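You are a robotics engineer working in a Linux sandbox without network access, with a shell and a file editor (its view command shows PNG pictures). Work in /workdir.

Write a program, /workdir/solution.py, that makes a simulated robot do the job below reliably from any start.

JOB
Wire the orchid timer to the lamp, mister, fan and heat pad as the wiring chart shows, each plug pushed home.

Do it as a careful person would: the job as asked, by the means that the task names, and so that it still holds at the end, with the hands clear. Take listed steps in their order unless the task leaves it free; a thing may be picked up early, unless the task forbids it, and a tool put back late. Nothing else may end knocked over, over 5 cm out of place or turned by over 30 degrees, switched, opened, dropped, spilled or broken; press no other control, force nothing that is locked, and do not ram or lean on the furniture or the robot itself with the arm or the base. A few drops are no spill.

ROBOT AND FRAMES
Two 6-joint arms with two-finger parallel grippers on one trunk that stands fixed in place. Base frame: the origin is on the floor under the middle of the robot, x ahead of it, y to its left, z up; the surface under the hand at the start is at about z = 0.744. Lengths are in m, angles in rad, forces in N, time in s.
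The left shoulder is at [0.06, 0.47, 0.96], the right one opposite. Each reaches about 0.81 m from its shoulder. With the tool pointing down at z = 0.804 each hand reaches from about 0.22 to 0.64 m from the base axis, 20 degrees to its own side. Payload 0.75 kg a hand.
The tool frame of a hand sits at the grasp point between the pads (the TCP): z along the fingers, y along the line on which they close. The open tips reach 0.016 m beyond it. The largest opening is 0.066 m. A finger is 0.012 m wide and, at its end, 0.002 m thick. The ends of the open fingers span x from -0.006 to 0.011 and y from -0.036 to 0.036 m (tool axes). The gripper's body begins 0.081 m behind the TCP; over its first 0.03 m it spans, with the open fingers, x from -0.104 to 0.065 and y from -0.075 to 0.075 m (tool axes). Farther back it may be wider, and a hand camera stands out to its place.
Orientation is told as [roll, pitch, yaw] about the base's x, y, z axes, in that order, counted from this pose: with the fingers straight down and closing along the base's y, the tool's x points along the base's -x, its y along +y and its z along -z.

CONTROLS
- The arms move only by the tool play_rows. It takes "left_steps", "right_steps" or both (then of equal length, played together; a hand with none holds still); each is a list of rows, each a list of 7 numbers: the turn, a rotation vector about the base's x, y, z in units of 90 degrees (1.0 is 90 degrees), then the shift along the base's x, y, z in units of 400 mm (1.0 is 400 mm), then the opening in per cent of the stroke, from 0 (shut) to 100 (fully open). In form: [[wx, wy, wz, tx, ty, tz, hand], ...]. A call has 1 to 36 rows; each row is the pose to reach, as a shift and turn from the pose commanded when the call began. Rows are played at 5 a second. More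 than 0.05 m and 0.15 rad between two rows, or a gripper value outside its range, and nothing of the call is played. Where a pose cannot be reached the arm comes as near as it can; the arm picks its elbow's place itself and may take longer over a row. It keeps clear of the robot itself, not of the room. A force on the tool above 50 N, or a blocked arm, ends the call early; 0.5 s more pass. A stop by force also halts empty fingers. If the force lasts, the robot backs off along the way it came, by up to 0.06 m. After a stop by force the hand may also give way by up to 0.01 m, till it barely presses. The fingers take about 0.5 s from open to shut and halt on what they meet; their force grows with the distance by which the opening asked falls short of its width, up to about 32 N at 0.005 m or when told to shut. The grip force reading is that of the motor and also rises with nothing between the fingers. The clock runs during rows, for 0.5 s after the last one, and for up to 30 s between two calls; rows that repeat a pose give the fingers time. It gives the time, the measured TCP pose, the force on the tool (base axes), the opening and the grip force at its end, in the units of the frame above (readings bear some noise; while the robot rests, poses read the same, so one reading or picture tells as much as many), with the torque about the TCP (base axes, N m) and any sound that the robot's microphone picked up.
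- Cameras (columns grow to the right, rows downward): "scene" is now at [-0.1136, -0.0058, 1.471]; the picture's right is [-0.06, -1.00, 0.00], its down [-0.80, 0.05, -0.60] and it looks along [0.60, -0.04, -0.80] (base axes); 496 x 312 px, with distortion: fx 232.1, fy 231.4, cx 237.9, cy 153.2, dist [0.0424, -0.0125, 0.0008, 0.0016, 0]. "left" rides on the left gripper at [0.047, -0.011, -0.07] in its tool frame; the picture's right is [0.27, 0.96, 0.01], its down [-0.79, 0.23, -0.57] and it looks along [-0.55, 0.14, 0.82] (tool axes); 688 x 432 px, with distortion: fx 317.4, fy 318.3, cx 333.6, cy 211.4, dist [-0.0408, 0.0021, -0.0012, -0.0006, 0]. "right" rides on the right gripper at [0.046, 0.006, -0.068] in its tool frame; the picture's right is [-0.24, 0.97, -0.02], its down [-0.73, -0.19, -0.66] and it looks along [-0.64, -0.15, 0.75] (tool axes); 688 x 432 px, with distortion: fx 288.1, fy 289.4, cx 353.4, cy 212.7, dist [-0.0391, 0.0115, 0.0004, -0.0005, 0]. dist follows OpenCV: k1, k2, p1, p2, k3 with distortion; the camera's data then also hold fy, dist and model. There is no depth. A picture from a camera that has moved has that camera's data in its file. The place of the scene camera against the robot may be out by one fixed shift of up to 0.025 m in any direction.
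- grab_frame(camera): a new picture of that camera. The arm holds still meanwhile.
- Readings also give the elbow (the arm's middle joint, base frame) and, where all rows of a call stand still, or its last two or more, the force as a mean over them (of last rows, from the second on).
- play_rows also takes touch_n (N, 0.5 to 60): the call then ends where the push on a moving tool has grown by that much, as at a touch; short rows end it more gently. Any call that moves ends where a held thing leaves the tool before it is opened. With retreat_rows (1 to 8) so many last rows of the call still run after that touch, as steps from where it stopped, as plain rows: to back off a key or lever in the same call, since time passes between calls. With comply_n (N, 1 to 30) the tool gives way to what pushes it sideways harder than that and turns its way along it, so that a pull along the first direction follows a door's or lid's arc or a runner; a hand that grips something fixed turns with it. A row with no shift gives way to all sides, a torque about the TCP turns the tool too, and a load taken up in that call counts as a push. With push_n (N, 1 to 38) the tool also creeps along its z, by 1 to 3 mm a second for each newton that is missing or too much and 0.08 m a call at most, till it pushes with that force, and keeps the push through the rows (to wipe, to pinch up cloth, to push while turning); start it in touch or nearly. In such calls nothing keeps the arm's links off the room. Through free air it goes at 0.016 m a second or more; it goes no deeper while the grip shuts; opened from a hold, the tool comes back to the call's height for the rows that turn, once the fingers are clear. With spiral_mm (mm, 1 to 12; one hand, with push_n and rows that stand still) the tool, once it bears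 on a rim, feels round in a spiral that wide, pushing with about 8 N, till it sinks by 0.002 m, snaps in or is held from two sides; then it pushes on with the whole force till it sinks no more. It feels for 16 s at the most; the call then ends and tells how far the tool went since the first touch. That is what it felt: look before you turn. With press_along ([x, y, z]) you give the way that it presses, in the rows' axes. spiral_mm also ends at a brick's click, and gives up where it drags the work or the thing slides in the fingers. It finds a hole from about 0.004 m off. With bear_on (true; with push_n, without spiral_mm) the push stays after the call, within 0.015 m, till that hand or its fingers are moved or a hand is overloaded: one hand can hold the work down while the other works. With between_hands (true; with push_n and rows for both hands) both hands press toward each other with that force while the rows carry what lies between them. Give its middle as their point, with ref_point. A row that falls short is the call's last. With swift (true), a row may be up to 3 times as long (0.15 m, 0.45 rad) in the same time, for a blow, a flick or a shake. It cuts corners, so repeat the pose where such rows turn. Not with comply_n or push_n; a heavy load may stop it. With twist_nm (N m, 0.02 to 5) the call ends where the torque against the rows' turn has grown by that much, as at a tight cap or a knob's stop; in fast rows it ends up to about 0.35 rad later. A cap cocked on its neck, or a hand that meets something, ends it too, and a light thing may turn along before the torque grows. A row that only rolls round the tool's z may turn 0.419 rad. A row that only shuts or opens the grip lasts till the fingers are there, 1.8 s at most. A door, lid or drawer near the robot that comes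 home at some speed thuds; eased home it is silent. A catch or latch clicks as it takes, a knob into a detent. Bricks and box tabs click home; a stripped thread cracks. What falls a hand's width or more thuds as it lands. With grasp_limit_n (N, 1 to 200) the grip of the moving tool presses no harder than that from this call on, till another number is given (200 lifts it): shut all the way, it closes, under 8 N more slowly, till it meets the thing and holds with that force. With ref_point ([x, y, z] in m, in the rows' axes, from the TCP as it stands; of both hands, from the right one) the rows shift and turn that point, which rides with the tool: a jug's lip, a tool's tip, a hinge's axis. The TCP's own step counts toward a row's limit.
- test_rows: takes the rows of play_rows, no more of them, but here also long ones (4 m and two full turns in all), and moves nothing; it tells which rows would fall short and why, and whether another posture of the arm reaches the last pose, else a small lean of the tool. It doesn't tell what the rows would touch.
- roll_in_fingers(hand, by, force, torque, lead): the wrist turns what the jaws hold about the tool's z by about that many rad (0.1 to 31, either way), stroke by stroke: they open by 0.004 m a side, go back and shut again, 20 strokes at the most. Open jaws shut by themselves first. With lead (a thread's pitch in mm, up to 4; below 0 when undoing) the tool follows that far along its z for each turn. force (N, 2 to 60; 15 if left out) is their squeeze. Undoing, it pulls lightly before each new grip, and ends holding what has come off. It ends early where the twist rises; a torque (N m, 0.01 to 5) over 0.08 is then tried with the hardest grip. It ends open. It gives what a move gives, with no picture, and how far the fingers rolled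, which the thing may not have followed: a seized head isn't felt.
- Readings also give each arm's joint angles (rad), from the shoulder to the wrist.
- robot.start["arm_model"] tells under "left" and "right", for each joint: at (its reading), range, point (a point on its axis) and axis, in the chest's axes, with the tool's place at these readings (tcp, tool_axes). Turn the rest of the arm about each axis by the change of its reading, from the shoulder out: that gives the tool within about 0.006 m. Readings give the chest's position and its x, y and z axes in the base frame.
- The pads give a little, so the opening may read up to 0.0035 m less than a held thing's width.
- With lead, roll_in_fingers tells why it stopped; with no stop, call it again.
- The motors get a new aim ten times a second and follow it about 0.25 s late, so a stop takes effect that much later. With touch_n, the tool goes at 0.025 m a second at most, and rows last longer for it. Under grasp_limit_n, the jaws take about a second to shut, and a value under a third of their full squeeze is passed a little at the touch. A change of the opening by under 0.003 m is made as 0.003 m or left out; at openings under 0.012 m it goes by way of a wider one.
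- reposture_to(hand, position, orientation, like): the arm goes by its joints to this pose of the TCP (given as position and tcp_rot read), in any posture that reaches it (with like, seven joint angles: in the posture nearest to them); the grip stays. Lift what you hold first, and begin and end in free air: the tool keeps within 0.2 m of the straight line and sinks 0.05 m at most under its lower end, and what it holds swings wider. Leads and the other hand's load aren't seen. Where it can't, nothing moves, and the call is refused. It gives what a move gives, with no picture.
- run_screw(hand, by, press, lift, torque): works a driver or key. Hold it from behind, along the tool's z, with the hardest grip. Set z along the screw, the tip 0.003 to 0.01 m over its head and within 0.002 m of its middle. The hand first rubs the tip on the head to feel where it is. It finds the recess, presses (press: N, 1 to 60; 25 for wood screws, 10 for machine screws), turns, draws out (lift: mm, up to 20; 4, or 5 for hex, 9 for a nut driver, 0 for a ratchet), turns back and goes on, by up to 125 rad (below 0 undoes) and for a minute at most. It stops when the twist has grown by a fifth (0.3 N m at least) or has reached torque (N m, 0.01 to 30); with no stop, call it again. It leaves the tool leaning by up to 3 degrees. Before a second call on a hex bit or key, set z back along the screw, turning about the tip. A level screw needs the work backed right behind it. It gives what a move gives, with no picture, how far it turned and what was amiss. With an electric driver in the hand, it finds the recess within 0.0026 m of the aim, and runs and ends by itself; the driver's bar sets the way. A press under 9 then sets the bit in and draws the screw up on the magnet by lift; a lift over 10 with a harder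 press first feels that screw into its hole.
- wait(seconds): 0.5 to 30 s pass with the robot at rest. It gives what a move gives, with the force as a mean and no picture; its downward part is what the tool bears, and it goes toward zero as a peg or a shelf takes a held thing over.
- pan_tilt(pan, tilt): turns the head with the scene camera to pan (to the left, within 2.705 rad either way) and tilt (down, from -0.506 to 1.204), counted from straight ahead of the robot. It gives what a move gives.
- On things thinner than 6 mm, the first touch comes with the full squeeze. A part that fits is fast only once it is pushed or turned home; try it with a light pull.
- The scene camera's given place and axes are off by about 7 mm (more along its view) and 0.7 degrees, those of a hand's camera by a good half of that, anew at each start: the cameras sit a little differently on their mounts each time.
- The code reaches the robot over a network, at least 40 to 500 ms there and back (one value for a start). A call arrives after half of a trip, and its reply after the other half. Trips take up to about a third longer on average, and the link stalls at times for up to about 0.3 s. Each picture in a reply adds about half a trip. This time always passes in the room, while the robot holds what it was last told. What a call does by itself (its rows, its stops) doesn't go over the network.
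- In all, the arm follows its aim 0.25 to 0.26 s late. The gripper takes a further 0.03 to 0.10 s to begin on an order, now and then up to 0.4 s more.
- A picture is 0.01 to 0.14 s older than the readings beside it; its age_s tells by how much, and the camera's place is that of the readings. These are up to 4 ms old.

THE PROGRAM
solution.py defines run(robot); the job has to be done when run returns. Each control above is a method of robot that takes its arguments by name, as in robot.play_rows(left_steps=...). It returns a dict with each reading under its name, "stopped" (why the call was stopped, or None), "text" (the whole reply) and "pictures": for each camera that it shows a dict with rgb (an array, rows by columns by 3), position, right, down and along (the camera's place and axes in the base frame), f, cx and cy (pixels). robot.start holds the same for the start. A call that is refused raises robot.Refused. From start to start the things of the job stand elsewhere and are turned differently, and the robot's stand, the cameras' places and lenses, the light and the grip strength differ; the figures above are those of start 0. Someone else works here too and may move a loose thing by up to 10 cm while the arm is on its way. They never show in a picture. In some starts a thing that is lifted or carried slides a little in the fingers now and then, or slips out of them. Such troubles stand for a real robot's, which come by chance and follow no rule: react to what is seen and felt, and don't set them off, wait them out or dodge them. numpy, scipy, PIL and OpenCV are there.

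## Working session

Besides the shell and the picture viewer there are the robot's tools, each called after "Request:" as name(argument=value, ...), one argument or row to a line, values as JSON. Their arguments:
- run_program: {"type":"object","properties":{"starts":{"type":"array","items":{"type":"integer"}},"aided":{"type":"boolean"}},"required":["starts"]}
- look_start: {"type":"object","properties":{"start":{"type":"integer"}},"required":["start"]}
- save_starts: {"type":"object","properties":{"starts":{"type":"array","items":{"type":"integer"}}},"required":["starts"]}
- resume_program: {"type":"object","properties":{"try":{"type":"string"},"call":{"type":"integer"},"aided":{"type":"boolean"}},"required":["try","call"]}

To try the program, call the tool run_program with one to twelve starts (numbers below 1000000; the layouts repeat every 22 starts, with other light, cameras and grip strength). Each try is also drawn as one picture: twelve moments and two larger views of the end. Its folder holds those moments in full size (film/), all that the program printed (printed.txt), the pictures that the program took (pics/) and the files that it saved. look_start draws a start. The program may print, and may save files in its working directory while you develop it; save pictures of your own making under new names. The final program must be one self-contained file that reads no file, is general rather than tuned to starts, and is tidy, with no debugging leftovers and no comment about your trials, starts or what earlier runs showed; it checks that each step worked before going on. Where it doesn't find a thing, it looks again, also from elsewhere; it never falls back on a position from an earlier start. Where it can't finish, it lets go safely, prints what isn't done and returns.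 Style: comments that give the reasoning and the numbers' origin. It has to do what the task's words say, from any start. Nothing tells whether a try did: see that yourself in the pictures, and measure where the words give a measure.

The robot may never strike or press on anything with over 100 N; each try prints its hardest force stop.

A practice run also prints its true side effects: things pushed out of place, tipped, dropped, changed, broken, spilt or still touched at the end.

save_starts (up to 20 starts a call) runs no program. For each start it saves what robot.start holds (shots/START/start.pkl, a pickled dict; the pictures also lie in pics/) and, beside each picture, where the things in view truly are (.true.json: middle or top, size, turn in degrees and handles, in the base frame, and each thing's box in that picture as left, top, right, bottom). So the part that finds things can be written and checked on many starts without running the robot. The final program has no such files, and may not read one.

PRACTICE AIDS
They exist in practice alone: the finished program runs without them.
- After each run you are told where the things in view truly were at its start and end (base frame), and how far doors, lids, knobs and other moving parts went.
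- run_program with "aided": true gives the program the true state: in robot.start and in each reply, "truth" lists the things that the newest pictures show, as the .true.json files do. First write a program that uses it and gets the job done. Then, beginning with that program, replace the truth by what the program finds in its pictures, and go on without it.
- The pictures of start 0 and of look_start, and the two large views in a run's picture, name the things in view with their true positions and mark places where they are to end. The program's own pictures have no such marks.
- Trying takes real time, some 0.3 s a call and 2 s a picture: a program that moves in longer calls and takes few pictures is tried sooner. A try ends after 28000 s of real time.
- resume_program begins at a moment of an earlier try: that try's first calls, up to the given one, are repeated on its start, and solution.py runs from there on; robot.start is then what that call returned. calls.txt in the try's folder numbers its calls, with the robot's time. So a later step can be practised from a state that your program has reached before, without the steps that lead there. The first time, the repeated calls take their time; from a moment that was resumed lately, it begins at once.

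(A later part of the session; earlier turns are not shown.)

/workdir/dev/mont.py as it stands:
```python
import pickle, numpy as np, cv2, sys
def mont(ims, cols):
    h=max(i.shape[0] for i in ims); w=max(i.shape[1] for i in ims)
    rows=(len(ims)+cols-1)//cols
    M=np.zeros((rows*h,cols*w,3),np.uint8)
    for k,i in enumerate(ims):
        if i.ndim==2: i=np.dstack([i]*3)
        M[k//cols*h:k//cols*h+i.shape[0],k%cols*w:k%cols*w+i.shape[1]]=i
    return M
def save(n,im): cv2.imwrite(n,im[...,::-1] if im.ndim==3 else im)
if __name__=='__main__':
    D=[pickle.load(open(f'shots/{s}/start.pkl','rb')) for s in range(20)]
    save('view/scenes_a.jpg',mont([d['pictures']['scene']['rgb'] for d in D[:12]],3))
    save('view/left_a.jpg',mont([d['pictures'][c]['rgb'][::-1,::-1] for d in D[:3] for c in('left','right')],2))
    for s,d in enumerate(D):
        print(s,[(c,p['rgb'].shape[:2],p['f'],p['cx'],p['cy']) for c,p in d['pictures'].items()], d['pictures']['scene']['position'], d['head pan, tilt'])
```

```bash
cd /workdir && cat src/g_job.py
```

```text
# ---------------------------------------------------------------- a held plug at its port

class Plugging:
    """Works a held plug into a port, or out of it. Places are those of the pin's tip,
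    counted from the port's mouth along the board's axes."""

    def __init__(self, arm, hold, board, port, lean):
        self.arm, self.hold, self.board, self.lean = arm, hold, board, lean
        self.mouth = board.to_base(board.ports[port])
        self.tip = np.array([PIN_TIP * board.scale, 0, 0])
        self.steer = np.zeros(3)  # the sideways force that keeps the pin on its line

    def tool_pose(self, *place):
        return self.hold.tool_pose(self.mouth + self.board.axes @ (place - self.tip), self.board.axes @ turn(X, -self.lean))

    def pin(self):
        return (self.arm.point(self.hold.point(self.tip)) - self.mouth) @ self.board.axes

    def check_hold(self):
        """Takes the hold from the hand's camera. Between the pads a plug can slide and pitch."""
        arm = self.arm
        picture = arm.look()
        pose, share = fit_plug(arm, [picture], self.hold.in_base(*arm.pose(picture.joints)),
                               np.array([0.001, 0.0003, 0.001, 0.005, 0.03, 0.005]), self.board.scale)
        seen = pose.in_tool(*arm.pose(picture.joints))
        note("check", arm=arm.name, call=picture.call, before=(self.hold.centre, self.hold.axes), centre=seen.centre, axes=seen.axes, share=share)  #DEV
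        if share < 0.5:
            raise Trouble("a plug slid in the fingers")
        self.hold = seen

    def press(self, force, line, advance=0.002, give=0.07):
        """Presses along the port's axis, with the pin on this line. Aiming deeper would not do:
        the joints differ so in stiffness that the force would point far off the axis. So each
        joint is led by just what its share of the force takes. Returns the reply."""
        arm, point = self.arm, self.hold.point(self.tip)
        self.steer[1:] = np.clip(self.steer[1:] + (line - self.pin()[1:]) * [300, 500], -4, 4)
        aim = arm.aim_for(arm.joints, arm.joints_for(*self.tool_pose(self.pin()[X] + advance, *line)))
        # An arm that trails its aim by 0.08 m counts as blocked. Short of that, the force
        # is turned toward the line from the shoulder, along which the arm is stiff.
        forces = self.steer + force * grid([1], -arm.side * np.arange(0, 0.8, 0.02), [0])
        for trial in (aim + arm.bend(point, self.board.axes @ each) for each in forces):
            if length(arm.pose(trial)[0] - arm.pose()[0]) < give:
                break
        reply = arm.play(np.linspace(arm.aim, trial, 3)[1:])
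        note("push", arm=arm.name, force=force, tip=self.pin(), felt=arm.force @ self.board.axes, lag=arm.aim - arm.joints, stop=reply["stopped"], steer=self.steer.copy(), offset=line)  #DEV
        return reply

    def ease(self):
        arm = self.arm
        reply = arm.play(np.linspace(arm.aim, arm.joints + arm.lead(arm.joints, 0), 6)[1:])
        note("ease", tip=self.pin(), felt=arm.force @ self.board.axes, stop=reply["stopped"])  #DEV

    def find_mouth(self):
        """Brings the pin up lightly and, if it bears on the housing, feels round
        in a spiral till it sinks in. Returns the line on which it did."""
        self.arm.settle(*self.tool_pose(-0.003, 0, 0), 0.002)
        for count in range(22):
            line = 0.0007 * np.sqrt(max(count - 4, 0)) * np.array([np.cos(2.4 * count), np.sin(2.4 * count)])
            self.press(min(count, 5), line)
            if self.pin()[X] > 0.002:
                return line
        raise Trouble("a pin did not find its port")

    def push_home(self):
        """Pushes harder and harder till the plug snaps in; that takes some 25 N."""
        line = self.find_mouth()
        for force in range(7, 41, 3):
            reply = self.press(force, line)
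            if "snap" in reply["text"] or "click" in reply["text"]:
                return
            if reply["stopped"] or length(self.pin()[1:]) > 0.005 or self.pin()[X] > 0.014 or length(self.arm.force) > 44:
                break
        raise Trouble("a plug did not snap home")

    def back_out(self):
        """Pulls harder and harder till the pin is free. The arm has little
        give in this, lest it fly off when the plug lets go."""
        for force in range(0, 30, 3):
            if self.pin()[X] < 0.002 or self.press(-force, np.zeros(2), -0.003, 0.02)["stopped"]:
                break
        self.arm.move(*self.tool_pose(min(self.pin()[X], -0.015), 0, 0), 0.05)


# ---------------------------------------------------------------- the job

class Job:
    def __init__(self, robot):
        self.robot = robot
        self.arms = [Arm(robot, name) for name in ("left", "right")]
        self.board = self.wiring = self.views = None
        self.plugs = []  # as last seen, or as last left

    # Getting about.

    def solids(self):
        platform = grid([0.14], np.arange(-0.6, 0.6, 0.01), [0.84])  # its front edge
        return np.vstack([platform, board_solids(self.board)]) if self.board else platform

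    def travel(self, arm, goal, speed=0.16):
        """Takes an arm to these joints, with a detour toward the robot if the straight
        way passes close to something. The other arm makes way first."""
        for other in self.arms:
            if other is not arm and goal is not arm.rest:
                self.park(other)
        solids = self.solids()

        def clearances(way):
            path = np.vstack([arm.path(a, b, 0.15) for a, b in zip([arm.joints] + way, way)])
            return hand_clearance(*arm.pose(path), arm.opening, solids)

        way, direct = [goal], clearances([goal])
        enough = min(0.02, direct[0] - 0.002, direct[-1] - 0.002)
        if direct.min() < enough:
            position, axes = arm.forward((arm.joints + goal) / 2)
            detours = arm.inverse(position + grid([0, -0.05, -0.1, -0.15], [0], [0, 0.04]), axes)
            way = max([way] + [[detour, goal] for detour in detours[comfortable(detours)]],
                      key=lambda way: min(clearances(way).min(), enough))
            note("detour", room=clearances(way).min(), direct=direct.min(), enough=enough)  #DEV
        for posture in way:
            arm.go(posture, speed)

    def park(self, arm):
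        if abs(arm.joints - arm.rest).max() > 0.1:
            self.travel(arm, arm.rest)

    def look_from(self, arm, joints):
        arm.opening = FULL_OPENING
        self.travel(arm, joints)
        return arm.look()

    # Finding things.

    def scene_views(self):
        """Pictures from the head: as it stands, and then turned this way and that."""
        for pose in (None, (0.0, 0.8), (0.25, 0.95), (-0.25, 0.95), (0.0, 0.6)):
            if pose:
                self.robot.pan_tilt(pan=pose[0], tilt=pose[1])
            yield Picture(self.robot.grab_frame(camera="scene")["pictures"]["scene"])

    def calibrate(self, rough):
        """Calibrates both arms on the ports of a board that is roughly known. Tells whether that worked."""
        calibration = Calibration(rough, self.arms)
        self.board = rough
        for arm in self.arms:
            pictures, used = [], 0
            while used < 5:
                views = calibration.telling_views(arm, [picture.joints for picture in pictures], 3)
                if not views or len(pictures) >= 15:
                    self.park(arm)
                    return False
                pictures += [self.look_from(arm, joints) for joints in views]
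                arm.find_fingers(pictures)
                used = calibration.fit(arm, pictures)
                self.board = calibration.board
        return True

    def chart_views(self, scene):
        yield scene
        for arm in self.arms:
            yield self.look_from(arm, chart_view(arm, self.board))
            self.park(arm)
        yield from self.scene_views()

    def get_bearings(self):
        for arm in self.arms:
            arm.anchor()
            self.park(arm)
        for scene in self.scene_views():
            rough = find_board(scene)
            if rough and self.calibrate(rough):
                break
        else:
            raise Trouble("the timer and its ports were not found")
        self.wiring = next(filter(None, (read_chart(picture, self.board) for picture in self.chart_views(scene))), None)
        if not self.wiring:
            raise Trouble("the wiring chart could not be read")
        self.views = survey_views(self.arms, self.board)
        note("cal", board=self.board.values, arms=[(a.errors, a.camera_shift, a.glare, a.black) for a in self.arms], wiring=self.wiring)  #DEV

    def survey(self):
        # The arm that is already out looks first.
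        order = sorted(self.views, key=lambda view: -abs(view[0].joints - view[0].rest).max())
        views = [(arm, self.look_from(arm, joints)) for arm, joints in order]
        seated = [Plug(plug.centre, plug.heading, plug.port, plug.lean) for plug in self.plugs if plug.port is not None]
        survey = Survey(self.board, views, seated)
        survey.pair_up(self.plugs)
        self.plugs = survey.plugs
        note("survey", views=[(a.name, p.call) for a, p in views], plugs=[(p.centre, p.heading, p.port, self.plugs.index(p.mate), p.certainty, p.cable, p.doubt, p.lean) for p in self.plugs])  #DEV
        return survey

    def look_at(self, arm, plug, hold):
        """A picture of a plug from a little above and aside of where the hand would have this hold on it."""
        position, axes = hold.tool_pose(plug.centre, plug.axes)
        places = position + 0.02 * UP + grid([0.01, 0.03], [-0.045, 0.045, 0], [-0.045]) @ axes.T
        room = np.minimum(hand_clearance(places, axes, FULL_OPENING, self.solids()), 0.01)
        joints = arm.joints_for(places, axes)
        return self.look_from(arm, joints[np.argmax(room + comfortable(joints))])

    def is_home(self, arm, plug, picture):
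        """Whether the picture shows the plug's body against the housing. One that has
        not snapped in stands out by 4 mm or more; one that is not there is struck off."""
        gaps = [0.0, 0.006]
        fits = [fit_plug(arm, [picture], Pose(plug.to_base([-gap, 0, 0]), plug.axes),
                         np.array([0.003, 0.0005, 0.0005, 0.1, 0.05, 0.05]), self.board.scale) for gap in gaps]
        pose, share = max(fits, key=lambda fit: fit[1])
        note("home", arm=arm.name, port=plug.port, call=picture.call, gap=-plug.to_plug(pose.centre)[X], share=share)  #DEV
        if share < 0.3:
            self.plugs.remove(plug)
            raise Trouble("a plug has come out of its port")
        return plug.to_plug(pose.centre)[X] > -0.0028

    def not_home(self, planner, plugs):
        """Those of these seated plugs that a close look shows to stand out."""
        steps = [cheapest(planner.takings(plug)) for plug in sorted(plugs, key=lambda plug: plug.port)]
        return [step.plug for step in steps if not self.is_home(step.arm, step.plug, self.look_at(step.arm, step.plug, step.hold))]

    # Handling a plug.

    def pick(self, arm, plug, hold):
        """Takes a plug, closing in on it by sight. The first look is from one side,
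        so that the looks together tell its height. Returns the hold that it got."""
        scale, pictures = self.board.scale, [self.look_at(arm, plug, hold)]
        seen = plug
        if plug.port is None:
            near = plug.centre + grid(*[np.arange(-0.014, 0.0141, 0.002)] * 2, [0])
            found = [other for _, other in find_plugs(pictures[0], arm.darkness(pictures[0], 0.15), near, scale)
                     if abs(wrap(other.heading - plug.heading)) < 30 * DEG]
            if not found:
                raise Trouble("a plug was not where it had been seen")
            seen = min(found, key=lambda other: length(other.centre - plug.centre))
        pose = Pose(seen.centre, seen.axes)
        arm.opening = NARROW
        for height in (0.018, 0.002, -0.001):
            pose, share = fit_plug(arm, pictures, pose, np.array([0.002, 0.002, 0.002, 0.01, 0.01, 0.1]), scale)
            note("fit", arm=arm.name, centre=pose.centre, axes=pose.axes, share=share, calls=[p.call for p in pictures])  #DEV
            if share < 0.4:
                raise Trouble("a plug could not be made out between the fingers")
            level = Plug(pose.centre + height * UP, np.arctan2(pose.axes[Y, X], pose.axes[X, X]), lean=plug.lean)
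            position, axes = hold.tool_pose(level.centre, level.axes)
            if height > 0:
                arm.settle(position, axes, 0.0015)
                pictures.append(arm.look())
        arm.move(position, axes)
        arm.grip(0)
        if not 0.009 < arm.width < 0.0145:
            raise Trouble("the fingers did not close on the plug alone")
        hold = pose.in_tool(*arm.pose())
        # The pads have centred the plug and squared it up.
        along = hold.axes[:, X] * [1, 0, 1] / length(hold.axes[::2, X])
        across = [0, np.sign(hold.axes[Y, Y]), 0]
        note("hold", arm=arm.name, centre=hold.centre, axes=hold.axes, width=arm.width)  #DEV
        return Pose(hold.centre * [1, 0, 1], np.array([along, across, np.cross(along, across)]).T)

    def pinch(self, arm, place, hold):
        """Takes a cable, with the finger tips pressed lightly on the table."""
        position, axes = hold.tool_pose(place.centre, place.axes)
        arm.opening = NARROW
        self.travel(arm, arm.joints_for(position + 0.05 * UP, axes))
        arm.settle(position + 0.012 * UP, axes, 0.002)
        arm.move(position - 0.003 * UP, axes, 0.06)
        arm.grip(0)
        note("pinch", arm=arm.name, width=arm.width, call=arm.look().call)  #DEV
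        return hold

    def rise(self, arm):
        position, axes = arm.pose()
        arm.move(position + 0.025 * (UP - axes[:, Z]), axes, 0.1)

    def lay_down(self, step, hold):
        position, axes = hold.tool_pose(step.spot.centre, step.spot.axes)
        self.travel(step.arm, step.arm.joints_for(position + 0.045 * UP, axes), 0.12)
        step.arm.move(position + 0.001 * UP, axes, 0.06)
        step.plug.centre, step.plug.heading, step.plug.lean = step.spot.centre, step.spot.heading, 0.0

    def seat(self, step, hold):
        arm, plug = step.arm, step.plug
        plugging = Plugging(arm, hold, self.board, step.port, step.lean)
        self.travel(arm, arm.joints_for(*plugging.tool_pose(-0.03, 0, 0.025)), 0.12)
        arm.settle(*plugging.tool_pose(-0.010, 0, 0), 0.002)
        note("front", arm=arm.name, port=step.port, tilt=np.arctan2(hold.axes[Z, X], -hold.axes[X, X]), lean=step.lean)  #DEV
        plugging.check_hold()
        try:
            plugging.push_home()
        except Trouble:
            note("in", call=arm.look().call)  #DEV
            plugging.ease()
            plugging.back_out()
            raise
        plug.centre = plugging.mouth - BODY[X] * self.board.scale * self.board.axes[:, X]
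        plug.heading, plug.port, plug.lean = self.board.heading, step.port, step.lean
        plugging.ease()

    def carry_out(self, step):
        """Whatever happens, it ends with the plug set down and the fingers clear of it."""
        arm, plug = step.arm, step.plug
        print(LOG[0], arm.name[0], step.port if step.port is not None else "pull" if plug.port is not None else "shift" if step.grasp is plug else "drag", end="; ")  #DEV
        note("step", arm=arm.name, port=step.port, plug=(plug.centre, plug.heading, plug.port), grasp=step.grasp.centre, spot=(step.spot.centre, step.spot.heading), cost=step.cost)  #DEV
        try:
            hold = (self.pick if step.grasp is plug else self.pinch)(arm, step.grasp, step.hold)
            if plug.port is not None:
                Plugging(arm, hold, self.board, plug.port, plug.lean).back_out()
                plug.port = None
            try:
                self.rise(arm)
                if step.port is not None:
                    self.seat(step, hold)
            finally:
                if plug.port is None and (arm.width > 0.005 or step.grasp is not plug):
                    self.lay_down(step, hold)
        finally:
            if arm.opening == 0:
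                arm.grip(NARROW)
            if arm.opening == NARROW:
                self.rise(arm)

    def work(self):
        """Looks, does one step, and looks again, until all plugs are seen to be home and rightly paired."""
        self.get_bearings()
        stalls, most = 0, -1
        while stalls < 10:
            try:
                seated = sum(plug.port is not None for plug in self.plugs)
                stalls, most = (0, seated) if seated > most else (stalls + 1, most)
                survey = self.survey()
                planner = Planner(survey, self.arms, self.solids(), self.wiring, stalls)
                unseen = [plug for plug in planner.seated.values() if seated == len(PORTS) or not survey.shows(plug)]
                faulty = self.not_home(planner, unseen) + planner.miswired()
                if seated == len(PORTS) and not faulty:
                    return
                self.carry_out(planner.next_step(faulty))
            except Trouble as trouble:
                print(f"Looking again: {trouble}.")
                note("trouble", text=str(trouble))  #DEV
        raise Trouble("ten steps in a row got no further")


def run(robot):
    job = Job(robot)
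    try:
        job.work()
        print("All eight plugs are home, as the chart shows.")
    except Trouble as trouble:
        print(f"Not finished: {trouble}.")
    finally:
        for arm in job.arms:
            job.park(arm)
```

```bash
cd /workdir && cat src/d_leads.py src/e_close.py
```

```text
# ---------------------------------------------------------------- the leads

# A plug's frame: the origin in the middle of its square body, x toward the pin, z up.
# The sizes are nominal; the plugs grow and shrink with the timer.
BODY = np.array([0.013, 0.0066, 0.0066])  # half sizes
PIN_TIP, TAIL = 0.0226, -0.0226  # the ends of the pin and of the cable's sleeve
CABLE_LENGTH = 0.392  # from sleeve to sleeve, the same for all four leads
TABLE_EDGE = -0.325  # the near edge, in the board's x


class Plug:
    """A plug that lies on the table or, if it has a port, sits in it."""

    def __init__(self, centre, heading, port=None, lean=0.0):
        self.centre, self.heading, self.port, self.lean = np.array(centre), heading, port, lean
        self.doubt = 0.0  # how little it looks like a plug; infinite if only its cable tells of it
        self.mate = None  # the plug at the other end of its lead
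        self.certainty = 0.0  # by how much the leads would fit worse without that pairing
        self.cable = np.zeros((0, 3))  # points along the lead, from this end on

    @property
    def axes(self):
        return turn(Z, self.heading) @ turn(X, -self.lean)

    def to_base(self, local):
        return self.centre + np.asarray(local) @ self.axes.T

    def to_plug(self, points):
        return (points - self.centre) @ self.axes

    def rules_out(self, centres):
        """Whether a plug with its middle there would have to pass through this one."""
        return length(self.to_plug(centres)[..., :2] / [0.027, 0.0115]) < 1


def join(a, b, cable, certainty):
    """Notes two plugs as the ends of one lead, and returns them."""
    a.mate, b.mate, a.cable, b.cable = b, a, cable, cable[::-1]
    a.certainty = b.certainty = certainty
    return [a, b]


def plug_scores(picture, dark, centres, headings, scale):
    """How much the picture looks like a plug lying at each of these poses: dark
    inside the outline of body and sleeve, bright outside it and beyond the pin."""
    half = BODY * scale
    rim = np.vstack([grid(np.linspace(-0.8, 0.8, 5), [-1, 1], [0]), grid([1], [-0.7, -0.5, 0.5, 0.7], [0]),
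                     grid([-1], [-0.85, 0.85], [0])])
    outward = np.trunc(rim)
    sleeve = grid(np.linspace(TAIL + 0.005, TAIL - 0.007, 4), [0], [-0.001]) * scale
    axes = turn(Z, headings)[:, None]
    # A face turned toward the camera ends at its lower edge, one turned away at its upper edge.
    facing = (unapply(axes, (picture.position - centres)[:, None]) - rim * half) * outward
    edge = rim * half - np.sign(facing.sum(-1))[..., None] * half * UP

    def darkness(local):
        return np.clip(sample(dark, picture.project(centres[:, None] + apply(axes, local))), 0.15, 0.9).mean(1)

    body = darkness(edge - 0.0015 * outward) - darkness(edge + 0.0018 * outward)
    cable = darkness(sleeve) - darkness(np.vstack([sleeve + [0, 0.006, 0], sleeve - [0, 0.006, 0], sleeve[2:] * [-1, 1, 1]]))
    return 0.75 * body + 0.25 * cable - np.maximum(0.7 - darkness(grid([-0.6, 0, 0.6], [-0.4, 0.4], [0]) * half), 0)


def colourfulness(rgb):
    return np.ptp(rgb, axis=-1) / (np.max(rgb, -1) + 10.0)


def find_plugs(picture, dark, centres, scale):
    """The plugs that the picture shows with their middles near the given points, as (score, plug)."""
    centres = centres[sample(dark, picture.project(centres)) > 0.5]
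    headings = np.tile(np.arange(0, 360, 12) * DEG, len(centres))
    centres = np.repeat(centres, 30, 0)
    scores = plug_scores(picture, dark, centres, headings, scale)
    nudges = grid(*[np.linspace(-0.0018, 0.0018, 7)] * 2, [0], np.arange(-10, 11, 2) * DEG)
    found = []
    while len(scores) and scores.max() > 0.17:
        tried = np.r_[centres[scores.argmax()], headings[scores.argmax()]] + nudges
        fine = plug_scores(picture, dark, tried[:, :3], tried[:, 3], scale)
        plug = Plug(tried[fine.argmax(), :3], wrap(tried[fine.argmax(), 3]))
        # Beside another cable it can be unclear which end is which; then both readings are kept.
        scores[plug.rules_out(centres) & ((np.cos(headings - plug.heading) > -0.7) | (scores < scores.max() - 0.08))] = 0
        patch = cv2.getRectSubPix(picture.rgb, (5, 5), tuple(picture.project(plug.centre)))
        if colourfulness(patch.mean((0, 1))) < 0.42:
            found.append((fine.max(), plug))
    return found


def view_quality(arm, joints, points):
    """How well views show points of the table: 1 from straight above, falling
    to 0 at 50 degrees aslant, and 0 behind the fingers."""
    sight = arm.camera_pose(joints)[0] - points
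    steepness = np.maximum(1 - length(sight[..., :2]) / sight[..., Z] / np.tan(50 * DEG), 0)
    return steepness * arm.unmasked(arm.would_see(joints, points), 6)


def survey_views(arms, board):
    """Few views from above that together show the table before the board, as (arm, joints)."""
    cells = board.to_base(grid(np.arange(-0.36, -0.015, 0.02), np.arange(-0.48, 0.49, 0.02), [-PORT_HEIGHT]))
    views, qualities = [], []
    for arm in arms:
        options = grid(np.array([-60, -30, 0, 30, 60]) * DEG, np.array([-30, -15, 0]) * DEG,
                       np.array([0, 15, 30]) * DEG * arm.side, [0.24, 0.32, 0.40],
                       np.arange(-0.05, 0.5, 0.1) * arm.side, [board.origin[Z] + 0.31])
        axes = hand_axes(*options[:, :3].T)
        position = options[:, 3:] - axes @ arm.mount_position
        joints = arm.joints_for(position, axes)
        joints = joints[comfortable(joints) & board.well_clear(position, axes)]
        views += [(arm, posture) for posture in joints]
        qualities.append(np.minimum(view_quality(arm, joints[:, None], cells) / 0.3, 1))
    qualities = np.vstack(qualities)
    chosen, covered = [], np.zeros(len(cells))
    while True:
        gains = np.maximum(qualities - covered, 0).sum(1)
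        if gains.max() < 3:
            return [views[i] for i in sorted(chosen)]
        chosen.append(gains.argmax())
        covered = np.maximum(covered, qualities[chosen[-1]])


def first_few(keys, count):
    """The indices, in order, of the first few rows of each kind; rows are of a kind if they round alike."""
    kinds = np.round(keys).astype(np.int64) @ 4096 ** np.arange(keys.shape[1])
    order = np.argsort(kinds, kind="stable")
    rank = np.arange(len(kinds)) - np.searchsorted(kinds[order], kinds[order])
    return np.sort(order[rank < count])


class Survey:
    """The plugs and the run of the leads, from pictures taken from above."""

    CELL, LEVEL, STEP = 0.0015, 0.003, 0.005
    CORNER = np.array([-0.40, -0.54, -PORT_HEIGHT - 0.003])  # of the mapped space, in the board's frame
    SHAPE = (15, 290, 720)  # levels, and cells along the board's x and y

    def __init__(self, board, views, seated):
        self.board = board
        self.cells = board.to_base(self.CORNER + self.CELL * grid(range(self.SHAPE[1]), range(self.SHAPE[2]), [0]))
        self.cells = self.cells.reshape(self.SHAPE[1:] + (3,))
        darks = [arm.darkness(picture, 0.35) for arm, picture in views]
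        qualities = np.array([view_quality(arm, picture.joints, self.cells) for arm, picture in views], np.float32)
        pictures = [picture for _, picture in views]
        self.dark = self.fill_space(pictures, darks, qualities)
        self.plugs = seated + self.loose_plugs(pictures, darks, qualities, seated)[:14 - len(seated)]
        self.clutter = self.other_things(pictures, qualities)

    def fill_space(self, pictures, darks, qualities):
        """Darkness in the space over the table. A cable that hangs in the air shows
        at different places in different views; they agree at its true height."""
        total, weight = np.zeros(self.SHAPE, np.float32), np.zeros(self.SHAPE, np.float32)
        for picture, dark, quality in zip(pictures, darks, qualities):
            flat = np.dstack([np.clip(sample(dark, picture.project(self.cells)), 0, 1) * quality ** 2, quality ** 2])
            x, y, z = self.board.to_board(picture.position) - self.CORNER
            for level in range(self.SHAPE[0]):
                # Seen from the camera, a higher level is the lowest one shrunk about the point under it.
                shrink = level * self.LEVEL / z
                change = np.array([[1 - shrink, 0, shrink * y / self.CELL], [0, 1 - shrink, shrink * x / self.CELL]])
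                lifted = cv2.warpAffine(flat, change, self.SHAPE[:0:-1])
                total[level] += lifted[..., 0]
                weight[level] += lifted[..., 1]
        # Over the table's edge and under the robot's platform a cable may or may not be.
        unknown = (self.board.to_board(self.cells)[..., X] < TABLE_EDGE) | (self.cells[..., X] < 0.15) | (weight[2] < 1e-6)
        dark = total / np.maximum(weight, 1e-6)
        dark[:, unknown] = np.outer(np.arange(self.SHAPE[0]) == 2, np.clip(dark[2, unknown], 0.6, 0.75))
        return dark

    def shows(self, plug):
        """Whether it is dark where this plug should be."""
        x, y, z = (self.board.to_board(plug.centre) - self.CORNER) / [self.CELL, self.CELL, self.LEVEL]
        return self.dark[round(z), round(x), round(y)] > 0.6

    def loose_plugs(self, pictures, darks, qualities, seated):
        """What may be plugs on the table, the likeliest first. Each is judged in the best view of it."""
        found = []
        best_view = ndimage.minimum_filter(qualities, (1, 25, 25)) + 0.01 * qualities
        best_view = np.where(best_view.max(0) > 0, best_view.argmax(0), -1)
        depth = self.board.to_board(self.cells)[..., X]
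        middles = self.cells + (0.003 + BODY[Z]) * UP
        for index, (picture, dark) in enumerate(zip(pictures, darks)):
            thick = ndimage.distance_transform_edt(sample(dark, picture.project(middles)) > 0.5) * self.CELL > 0.0044
            places = middles[thick & (best_view == index) & (depth > TABLE_EDGE) & (depth < 0)]
            found += [(score, plug) for score, plug in find_plugs(picture, dark, places, self.board.scale)
                      if all(length(picture.project(plug.centre) - picture.project(other.centre)) > 9 for other in seated)]
        plugs = []
        for score, plug in sorted(found, key=lambda item: -item[0]):
            if not any(other.rules_out(plug.centre) and np.cos(other.heading - plug.heading) > -0.5 for other in plugs):
                plug.doubt = 40 * max(0.45 - score, 0)
                plugs.append(plug)
        return plugs

    def other_things(self, pictures, qualities):
        """Points of whatever is much redder or greener than the table."""
        cells, best = self.cells[::3, ::3] + 0.015 * UP, qualities[:, ::3, ::3]
        depth = self.board.to_board(cells)[..., X]
        odd = np.zeros(cells.shape[:2], bool)
        for index, picture in enumerate(pictures):
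            red, green, _ = np.log(blur(picture.rgb, 1.5) + 25).transpose(2, 0, 1)
            hue = sample(red - green, picture.project(cells))
            table = (best[index] > 0) & (depth > TABLE_EDGE) & (depth < -0.02)
            odd |= table & (best.argmax(0) == index) & (abs(hue - np.median(hue[table])) > 0.45)
        return cells[odd]

    def trace(self, plug):
        """Follows the cable from a plug along all smooth dark ways at once.
        Returns {other plug: (cost, points)} for the best way to each plug reached,
        and under None the best way of a cable's length, wherever it ends."""
        turns, climbs = grid(np.arange(-4, 5) * 0.075, [-1, 0, 1]).T
        cell = np.array([self.CELL, self.CELL, self.LEVEL])
        others = [other for other in self.plugs if other is not plug]
        tails = self.board.to_board(np.array([end.to_base([TAIL * self.board.scale, 0, 0]) for end in [plug] + others]))
        arrivals = np.array([other.heading for other in others]) - self.board.heading
        points, heading, cost = tails[:1], np.array([plug.heading - self.board.heading + np.pi]), np.zeros(1)
        history, ways = [(points, [0])], {}

        def way_to(state):
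            way = []
            for earlier, parents in reversed(history):
                way.append(earlier[state])
                state = parents[state]
            return self.board.to_base(way[::-1])

        for step in range(1, int(1.06 * CABLE_LENGTH / self.STEP)):
            parent = np.repeat(np.arange(len(cost)), len(turns))
            heading = (heading[:, None] + turns).ravel()
            points = points[parent] + np.c_[self.STEP * np.cos(heading), self.STEP * np.sin(heading),
                                            self.LEVEL * np.tile(climbs, len(cost))]
            index = (points - self.CORNER) / cell
            dark = ndimage.map_coordinates(self.dark, index.T[[Z, X, Y]], order=1)
            cost = (cost[:, None] + 12 * turns ** 2 + 0.15 * abs(climbs)).ravel() + 6 * np.maximum(0.9 - dark, 0) ** 2
            # Keep the cheapest of like states, and a few states at each place, so that side branches live on.
            keep = np.argsort(cost)[:np.count_nonzero(cost < cost.min() + 14)]
            keep = keep[first_few(np.c_[index[keep], heading[keep] / 0.1], 1)]
            keep = keep[first_few(np.c_[points[keep, :2] / 0.008, heading[keep] / 0.6], 10)][:1500]
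            points, heading, cost = points[keep], heading[keep], cost[keep]
            history.append((points, parent[keep]))
            if step == round(CABLE_LENGTH / self.STEP):
                ways[None] = cost[0], way_to(0)
            if step * self.STEP < 0.9 * CABLE_LENGTH:
                continue
            rest = unapply(turn(Z, heading)[:, None], tails[1:] - points[:, None])
            total = (cost[:, None] + (rest[..., Y] / 0.003) ** 2 + 4 * wrap(arrivals - heading[:, None]) ** 2
                     + 0.15 * abs(rest[..., Z]) / self.LEVEL + ((step * self.STEP + rest[..., X] - CABLE_LENGTH) / 0.005) ** 2)
            total[length(rest[..., :2]) > 0.006] = np.inf
            for other, state, least in zip(others, total.argmin(0), total.min(0)):
                if least < ways.get(other, [np.inf])[0]:
                    ways[other] = least, way_to(state)
        return ways

    def pair_up(self, earlier):
        """Settles which plugs share a lead, and drops what turns out to be no plug.
        Pairs among the earlier plugs that still lie where they did keep their certainty."""
        ways = {plug: self.trace(plug) for plug in self.plugs}
        same = {plug: old for plug in self.plugs for old in earlier
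                if length(plug.centre - old.centre) < 0.01 and abs(wrap(plug.heading - old.heading)) < 25 * DEG}
        leads = []
        for a, b in itertools.combinations(self.plugs, 2):
            forth, back = ways[a].get(b, (np.inf, None)), ways[b].get(a, (np.inf, None))
            cost, cable = forth if forth[0] <= back[0] else (back[0], back[1][::-1])
            known = min(same[a].certainty, 30) if a in same and b in same and same[a].mate is same[b] else 0
            if known and cost > 50:
                cost, cable = 50, ways[a][None][1]
            # A lead is believed if it costs under 70; a plain one costs about 10.
            if cost + a.doubt + b.doubt < 70:
                leads.append((cost + a.doubt + b.doubt - 70 - known / 2, a, b, cable, known))
        choices = [(0, [], set())]
        for index, (cost, a, b, *_) in enumerate(leads):
            used = {plug for plug in self.plugs if plug.port is None
                    and any(end.port is None and end.rules_out(plug.centre) and plug.rules_out(end.centre) for end in (a, b))}
            choices += [(total + cost, chosen + [index], ends | used | {a, b}) for total, chosen, ends in choices
                        if len(chosen) < len(TIMER_PORTS) and not ends & {a, b}]
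        least, best, ends = min(choices, key=lambda choice: choice[0])
        plugs = []
        for index in best:
            _, a, b, cable, known = leads[index]
            margin = min(total for total, chosen, _ in choices if index not in chosen) - least
            plugs += join(a, b, cable, max(margin - known, min(margin, known)))
            a.cost = b.cost = _ + 70  #DEV
        for plug in self.plugs:
            if plug not in ends and (plug.port is not None or (plug.doubt < 3 and len(plugs) < len(PORTS))):
                cable = ways[plug][None][1]
                along = (cable[-1] - cable[-4]) * [1, 1, 0]
                hidden = Plug(cable[-1] - TAIL * along / length(along), np.arctan2(along[Y], along[X]))
                hidden.doubt = np.inf
                plugs += join(plug, hidden, cable, 0.0)
        self.plugs = plugs


# ---------------------------------------------------------------- a plug from close by

class Pose:
    """A plug's middle and axes, in the base frame or in a tool's."""

    def __init__(self, centre, axes):
        self.centre, self.axes = centre, axes

    def point(self, local):
        return self.centre + np.asarray(local) @ self.axes.T

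    def moved(self, change):
        """Shifted along and turned about its own axes."""
        return Pose(self.point(change[:3]), self.axes @ Rotation.from_rotvec(change[3:]).as_matrix())

    def in_tool(self, position, axes):
        return Pose((self.centre - position) @ axes, axes.T @ self.axes)

    def in_base(self, position, axes):
        return Pose(position + axes @ self.centre, axes @ self.axes)

    def tool_pose(self, centre, axes):
        """Where the tool that has this hold must be to give the plug that pose."""
        axes = axes @ np.swapaxes(self.axes, -1, -2)
        return centre - apply(axes, self.centre), axes


def plug_outline(picture, pose, scale):
    """Points of the plug's frame that lie on its outline in the picture, and the outward
    normals there. Its black parts are the body, with edges rounded by 1.2 mm, and the conical sleeve."""
    ball = grid(*[[-1, -0.4, 0.4, 1]] * 3)
    body = grid(*[[-1, 1]] * 3)[:, None] * (BODY - 0.0012) + 0.0013 * ball / length(ball)[:, None]
    ring = turn(X, np.arange(0, 360, 15) * DEG)[..., Y]
    sleeve = np.vstack([0.0042 * ring - [BODY[X], 0, 0], 0.00275 * ring + [TAIL, 0, 0]])
    hulls = []
    for corners in (scale * body.reshape(-1, 3), scale * sleeve):
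        pixels = picture.project(pose.point(corners)).astype(np.float32)
        order = cv2.convexHull(pixels, returnPoints=False)[:, 0]
        hulls.append((corners[order], pixels[order]))
    points, normals = [], []
    for (corners, pixels), (_, other) in zip(hulls, hulls[::-1]):
        for i, side in enumerate(pixels - np.roll(pixels, 1, 0)):
            for share in np.arange(1, length(side), 2) / length(side):
                if cv2.pointPolygonTest(other, tuple(pixels[i] - share * side), True) < -4:
                    points.append(corners[i] + share * (corners[i - 1] - corners[i]))
                    normals.append(side[::-1] * [1, -1] / length(side))
    points, normals = np.reshape(points, (-1, 3)), np.reshape(normals, (-1, 2))
    clear_of_cable = points[:, X] > scale * TAIL + 0.001
    return points[clear_of_cable], normals[clear_of_cable]


def fit_plug(arm, pictures, guess, spread, scale):
    """Fits a plug's outline to the edges in an arm's pictures. The spread says how far the
    guess may be off in its six freedoms. Returns the pose and the share of the outline found."""
    images = [blur(picture.value, 0.7) for picture in pictures]
    change = np.zeros(6)

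    def misses(change):
        pose = guess.moved(spread * change)
        return np.concatenate([((picture.project(pose.point(points)) - edges) * normals).sum(1) - arm.glare
                               for picture, points, normals, edges in matches])

    def residuals(change):
        miss = misses(change)
        return np.r_[change, weight * miss / (1 + (3 * miss / reach) ** 2) ** 0.4]

    for reach in (9, 6, 4, 3, 3):
        pose, matches, weights = guess.moved(spread * change), [], []
        for picture, image in zip(pictures, images):
            points, normals = plug_outline(picture, pose, scale)
            pixels = picture.project(pose.point(points))
            shown = sample(picture.free_view, pixels + 2 * normals) > 2
            edges, contrast = find_edges(image, pixels[shown], normals[shown], reach)
            matches.append((picture, points[shown], normals[shown], edges))
            weights.append(np.clip(4 * contrast / (sample(image, edges) + 10) - 0.5, 0, 1))
        weight = np.concatenate(weights)
        change = optimize.least_squares(residuals, change, method="lm").x
    fit_plug.last = matches, weight, misses(change)  #DEV
    return guess.moved(spread * change), weight @ (abs(misses(change)) < 1.2) / (len(weight) + 1)
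```

```bash
cd /workdir && cat dev/lab.py dev/hook.py dev/build.py dev/a7.py dev/p2.py
```

```text
import sys,os,glob,pickle,json,time; sys.path.insert(0,'/workdir/dev')
for _f in sorted(glob.glob('/workdir/src/*.py')): exec(compile(open(_f).read(),_f,'exec'))
from mont import mont,save
np.set_printoptions(suppress=True,linewidth=200,precision=4)
LOG=[0]
def loadlog(run,pics=True):
    L=pickle.load(open(run+'/log.pkl','rb')); F={c:sorted(glob.glob(f'{run}/pics/*_{c}.png'),key=lambda f:int(os.path.basename(f).split('_')[0])) for c in('left','right','scene')}
    for n,k,r in L:
        if isinstance(r,str): continue
        for c,p in r['pictures'].items():
            p['file']=F[c].pop(0)
            if pics: p['rgb0']=p.get('rgb'); p['rgb']=cv2.imread(p['file'])[...,::-1]
    return L
class End(BaseException): pass
class Replay:
    class Refused(Exception): pass
    def __init__(s,run,upto=None): s.L=loadlog(run); s.start=s.L[0][2]; s.i=0; s.upto=upto or len(s.L)
    def __getattr__(s,n):
        def f(**k):
            s.i+=1; LOG[:]=[s.i]
            if s.i>=s.upto or s.L[s.i][0]!=n: raise End(s.i)
            r=s.L[s.i][2]
            if isinstance(r,str): raise s.Refused(r)
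            return r
        return f
def t5(run):
    R=Replay(run); o=pickle.load(open(run+'/out.pkl','rb')); arms=[Arm(R,n) for n in('left','right')]; A={a.name:a for a in arms}
    def look(n,i): R.i=i-1; return A[n].look()
    o['scene']=Picture([r for n,k,r in R.L if k.get('camera')=='scene'][0]['pictures']['scene'])
    cal=Calibration(find_board(o['scene']),arms)
    for a in arms: P=o['cal'][a.name]=[look(a.name,i) for i in o['cal'][a.name]]; a.find_fingers(P); cal.fit(a,P)
    for k in('survey','chart'): o[k]=[(A[n],look(n,i)) for n,i in o[k]]
    T={}
    for n,k,r in R.L:
        for t in r.get('truth',[]):
            if t['name']=='barrel plug' and all(length(np.array(c)-t['centre'])>.006 for c in T): T[tuple(t['centre'])]=t
    o['plugs']=list(T.values()); o['pairs']={(t[1]['centre'][1],t[2]['centre'][1]) for n,k,r in R.L for L in [r.get('truth',[])] for t in zip(L,L[1:],L[2:]) if [x['name'] for x in t]==['black lead','barrel plug','barrel plug']}
    return R,arms,cal,o
def draw(S,k=1.):
    im=np.dstack([(255-S.dark.max(0)*120).astype(np.uint8)]*3); b=S.board; px=lambda P:((b.to_board(P)-S.CORNER)[:,1::-1]/S.CELL).round().astype(np.int32); done=set(); col=iter([(255,0,0),(0,160,0),(0,0,255),(200,0,200)]+[(0,0,0)]*9)
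    for u in px(S.clutter): cv2.circle(im,tuple(map(int,u)),1,(255,150,0))
    for p in S.plugs:
        if p in done: continue
        c=next(col); done|={p,p.mate}
        if p.mate: cv2.polylines(im,[px(p.cable)],False,c)
        for e in filter(None,(p,p.mate)): cv2.polylines(im,[px(e.to_base([[-.013,.007,0],[.013,.007,0],[.023,0,0],[.013,-.007,0],[-.013,-.007,0]]))],True,c)
    return cv2.resize(np.ascontiguousarray(im[::-1,::-1][:255]),None,fx=k,fy=k,interpolation=cv2.INTER_AREA)
def notes(run): return pickle.load(open(run+'/notes.pkl','rb'))[0]
def extra(r): return [l for l in r['text'].split('\n') if not l.startswith(('left','right','chest','time','head','stops so'))]
def pushlog(run,a,b):
    L=pickle.load(open(run+'/log.pkl','rb'))
    for i,k,d in notes(run):
        if a<=i<=b and k in('push','ease'): print(i,k,d.get('force'),(d['tip']*1e3).round(1),d['felt'].round(),(d['lag']*1e3).round() if 'lag' in d else '',extra(L[i][2]))
class Run:
    """a finished dev run: arms, board, pictures by call"""
    def __init__(s,run):
        if '/' not in run: run=glob.glob('runs/*'+run.replace('s','_start'))[0]
        s.run=run; s.R=Replay.__new__(Replay); s.L=s.R.L=loadlog(run,False); s.R.upto=len(s.L); s.R.start=s.L[0][2]; s.load(0)
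        s.N,s.M=pickle.load(open(run+'/notes.pkl','rb')); s.A={n:Arm(s.R,n) for n in('left','right')}; s.arms=list(s.A.values())
        for c in s.of('cal')[-1:]:
            s.b=Board(*c['board']); s.wiring=c['wiring']
            for a,v in zip(s.arms,c['arms']): a.errors,a.camera_shift,a.glare,a.black=v; a.free_view=a.finger_distance(FULL_OPENING)
    def of(s,*kind): return [dict(d,i=i,kind=k) for i,k,d in s.N if k in kind]
    def load(s,i):
        for p in s.L[i][2]['pictures'].values(): p['rgb']=cv2.imread(p['file'])[...,::-1]
    def pic(s,i):
        s.load(i); a=s.A[s.L[i][1]['camera']]; s.R.i=i-1
        a.take([r for n,k,r in s.L[:i] if not isinstance(r,str) and a.name+'_width' in r][-1]); p=a.look(); p.arm=a; return p
    def truth(s,i,near):
        T=[t for t in s.L[i][2].get('truth',[]) if t['name']=='barrel plug']
        return min(T,key=lambda t:length(t['centre']-near)) if T else None
def crop(p,c,w=60,h=60,k=3,marks=(),gain=1.,text=''):
    c=np.round(c).astype(int); im=cv2.resize(cv2.getRectSubPix(p.rgb,(2*w+1,2*h+1),(float(c[0]),float(c[1]))),None,fx=k,fy=k,interpolation=cv2.INTER_CUBIC); im=(255*(im/255.)**(1/gain)).astype(np.uint8)
    for P,col in marks:
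        for u in np.reshape(P,(-1,2)): cv2.circle(im,tuple(int(round(x)) for x in (u-c+[w+.5,h+.5])*k-.5),0 if k<2.5 else 1,col,-1)
    im=np.ascontiguousarray(im[::-1,::-1]); cv2.putText(im,str(text),(3,14),0,.45,(0,255,255)); return im
def pushes(run,v=1):
    r=Run(run); cur=None; out=[]
    for d in r.of('front','check','push','ease','after'):
        if d['kind']=='front': cur=dict(d,push=[],ease=[],check=[]); out.append(cur)
        elif d['kind']=='after': cur['after']=d
        elif cur: cur[d['kind']].append(d)
    for c in out:
        P=c['push']
        if not P or not v: continue
        hunt=[p for p in P if p['force']<=4]; k=c['check'][0]; l=P[-1]
        print(run,c['i'],c['arm'][0],c['port'],'%.0f/%.0f'%(c['tilt']/DEG,c['lean']/DEG),'chk',((k['centre']-k['before'][0])@k['axes']*1e3).round(1),'%.2f'%k['share'],'hunt',len(hunt),' '.join('%.1f'%(p['tip'][0]*1e3) for p in P[len(hunt)-2:]),'F',l['force'],l['felt'].round(),(l['tip'][1:]*1e3).round(1),'lag1 %.0f'%(l['lag'][0]*1e3),'ease %.1f'%(c['ease'][-1]['tip'][0]*1e3) if c['ease'] else '',*[x for p in P+c['ease'] for x in extra(r.L[p['i']][2]) if x!='heard: snap'])
    return r,out
def true_leads(r,calls):
    T=[]
    for i in calls:
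        L=r.L[i][2].get('truth',[])
        for t in zip(L,L[1:],L[2:]):
            if [x['name'] for x in t]==['black lead','barrel plug','barrel plug']: T.append(np.array([t[1]['centre'],t[2]['centre']]))
    return T
def surveys(run):
    r=Run(run); out=[]
    for d in r.of('survey'):
        T=true_leads(r,[i for _,i in d['views']]); P=d['plugs']; t=[]
        for j,p in enumerate(P):
            if p[3] is None: t.append('stray')
            elif p[3]>j:
                e=np.array([p[0],P[p[3]][0]]); dd=[length(x-y) for x in T for y in(e,e[::-1])]
                t.append('%.0f'%p[4]+('' if any(x.max()<.007 for x in dd) else 'OFF' if any(x.max()<.016 for x in dd) else 'WRONG' if any(x.min()<.007 for x in dd) else '?'))
        out.append('%d:'%d['i']+','.join(t))
    print(run,*out)
def judge(r,calls,P):
    """P: list of (centre,heading,port,mate index,certainty,...)"""
    T=[]
    for t in true_leads(r,calls):
        if all(length(t-u).max()>.004 for u in T): T.append(t)
    if not T or not P: return '-'
    T=np.array(T).reshape(-1,3); C=np.array([p[0] for p in P]); off=np.zeros(3)
    for _ in range(3): idx=length(C[:,None]+off-T).argmin(1); off=np.median(T[idx]-C,0)
    err=length((C+off-T[idx])[:,:2]); t=[]
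    for j,p in enumerate(P):
        if p[3] is None: t.append('stray')
        elif p[3]>j: t.append('%.0f'%p[4]+('WRONG' if idx[j]//2!=idx[p[3]]//2 or idx[j]==idx[p[3]] else '')+('OFF%.0f'%(1e3*err[[j,p[3]]].max()) if err[[j,p[3]]].max()>.007 else ''))
    return ','.join(t)
def surveys(run):
    r=Run(run); print(run,*['%d:'%d['i']+judge(r,[i for _,i in d['views']],d['plugs']) for d in r.of('survey')])
def resurvey(r,d,earlier=()):
    V=[(r.A[n],r.pic(i)) for n,i in d['views']]; S=Survey(r.b,V,[Plug(p[0],p[1],p[2]) for p in d['plugs'] if p[2] is not None]); S.found=list(S.plugs); S.pair_up(earlier); S.V=V
    S.text=judge(r,[i for _,i in d['views']],[(p.centre,p.heading,p.port,p.mate and S.plugs.index(p.mate),p.certainty) for p in S.plugs]); return S
def ortho(S,k=.0015,x=(.02,-.36),y=(.45,-.45),z=-.03):
    b=S.board; xs,ys=np.arange(*x,-k),np.arange(*y,-k); G=b.to_base(grid(xs,ys,[z])).reshape(len(xs),len(ys),3)
    Q=np.array([view_quality(a,p.joints,G) for a,p in S.V]); I=np.array([cv2.remap(p.rgb,p.project(G).astype(np.float32),None,1) for a,p in S.V])
    im=np.take_along_axis(I,Q.argmax(0)[None,...,None],0)[0].copy(); im[Q.max(0)==0]=(0,0,255); return im


_run=run
def run(robot):
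    import pickle,traceback
    np.set_printoptions(suppress=True,linewidth=200,precision=4)
    def slim(r): return dict(r,pictures={c:{k:v for k,v in p.items() if k!='rgb'} for c,p in r['pictures'].items()})
    log=[('start',{},slim(robot.start))]
    class Rec:
        start=robot.start; Refused=robot.Refused
        def __getattr__(s,n):
            def f(**k):
                try: r=getattr(robot,n)(**k)
                except robot.Refused as e: log.append((n,k,str(e))); raise
                log.append((n,k,slim(r))); LOG[:]=[len(log)-1]; return r
            return f
    try: _run(Rec())
    except Exception: traceback.print_exc(); print(traceback.format_exc())
    finally: pickle.dump(log,open('log.pkl','wb')); pickle.dump((NOTES,MOVES),open('notes.pkl','wb'))
LOG=[0]
import sys,glob,re
def source(dev=True):
    s=''.join(open(f).read() for f in sorted(glob.glob('/workdir/src/*.py')))
    return s if dev else ''.join(l for l in s.splitlines(True) if not l.rstrip().endswith('#DEV'))
if __name__=='__main__':
    if sys.argv[1:]==['final']: s=source(False)
    else: s=source()+''.join(open(f).read() for f in sys.argv[1:])+open('/workdir/dev/hook.py').read()
    compile(s,'s','exec'); open('/workdir/solution.py','w').write(s); print(s.count('\n'),'lines')
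exec(open('dev/lab.py').read())
ims=[]
for arg in sys.argv[1:]:
    run,i=arg.split(':'); r=Run(run); d=[d for d in r.of('survey') if d['i']==int(i)][0]; S=resurvey(r,d); print(arg,S.text,len(S.V),[round(p.doubt,1) for p in S.found],[round(getattr(p,'cost',-1)) for p in S.plugs])
    ims+=[ortho(S),draw(S)]
save('view/a.png',mont(ims,2))
exec(open('dev/lab.py').read())
for run in sys.argv[1:]:
    r=Run(run); old=[]
    for d in r.of('survey')[::2]:
        t=time.time(); S=resurvey(r,d,old); old=S.plugs; t1=time.time(); P=Planner(S,r.arms,board_solids(r.b),r.wiring,0)
        try: st=P.next_step([])
        except Trouble: st=P.next_step([P.seated[3]])
        t2=time.time(); P.shifting(st.plug,3)
        print(d['i'],S.text,st.port,round(st.cost,1),[S.shows(p) for p in P.seated.values()].count(False),'t %.1f %.1f %.1f'%(t1-t,t2-t1,time.time()-t2))
```

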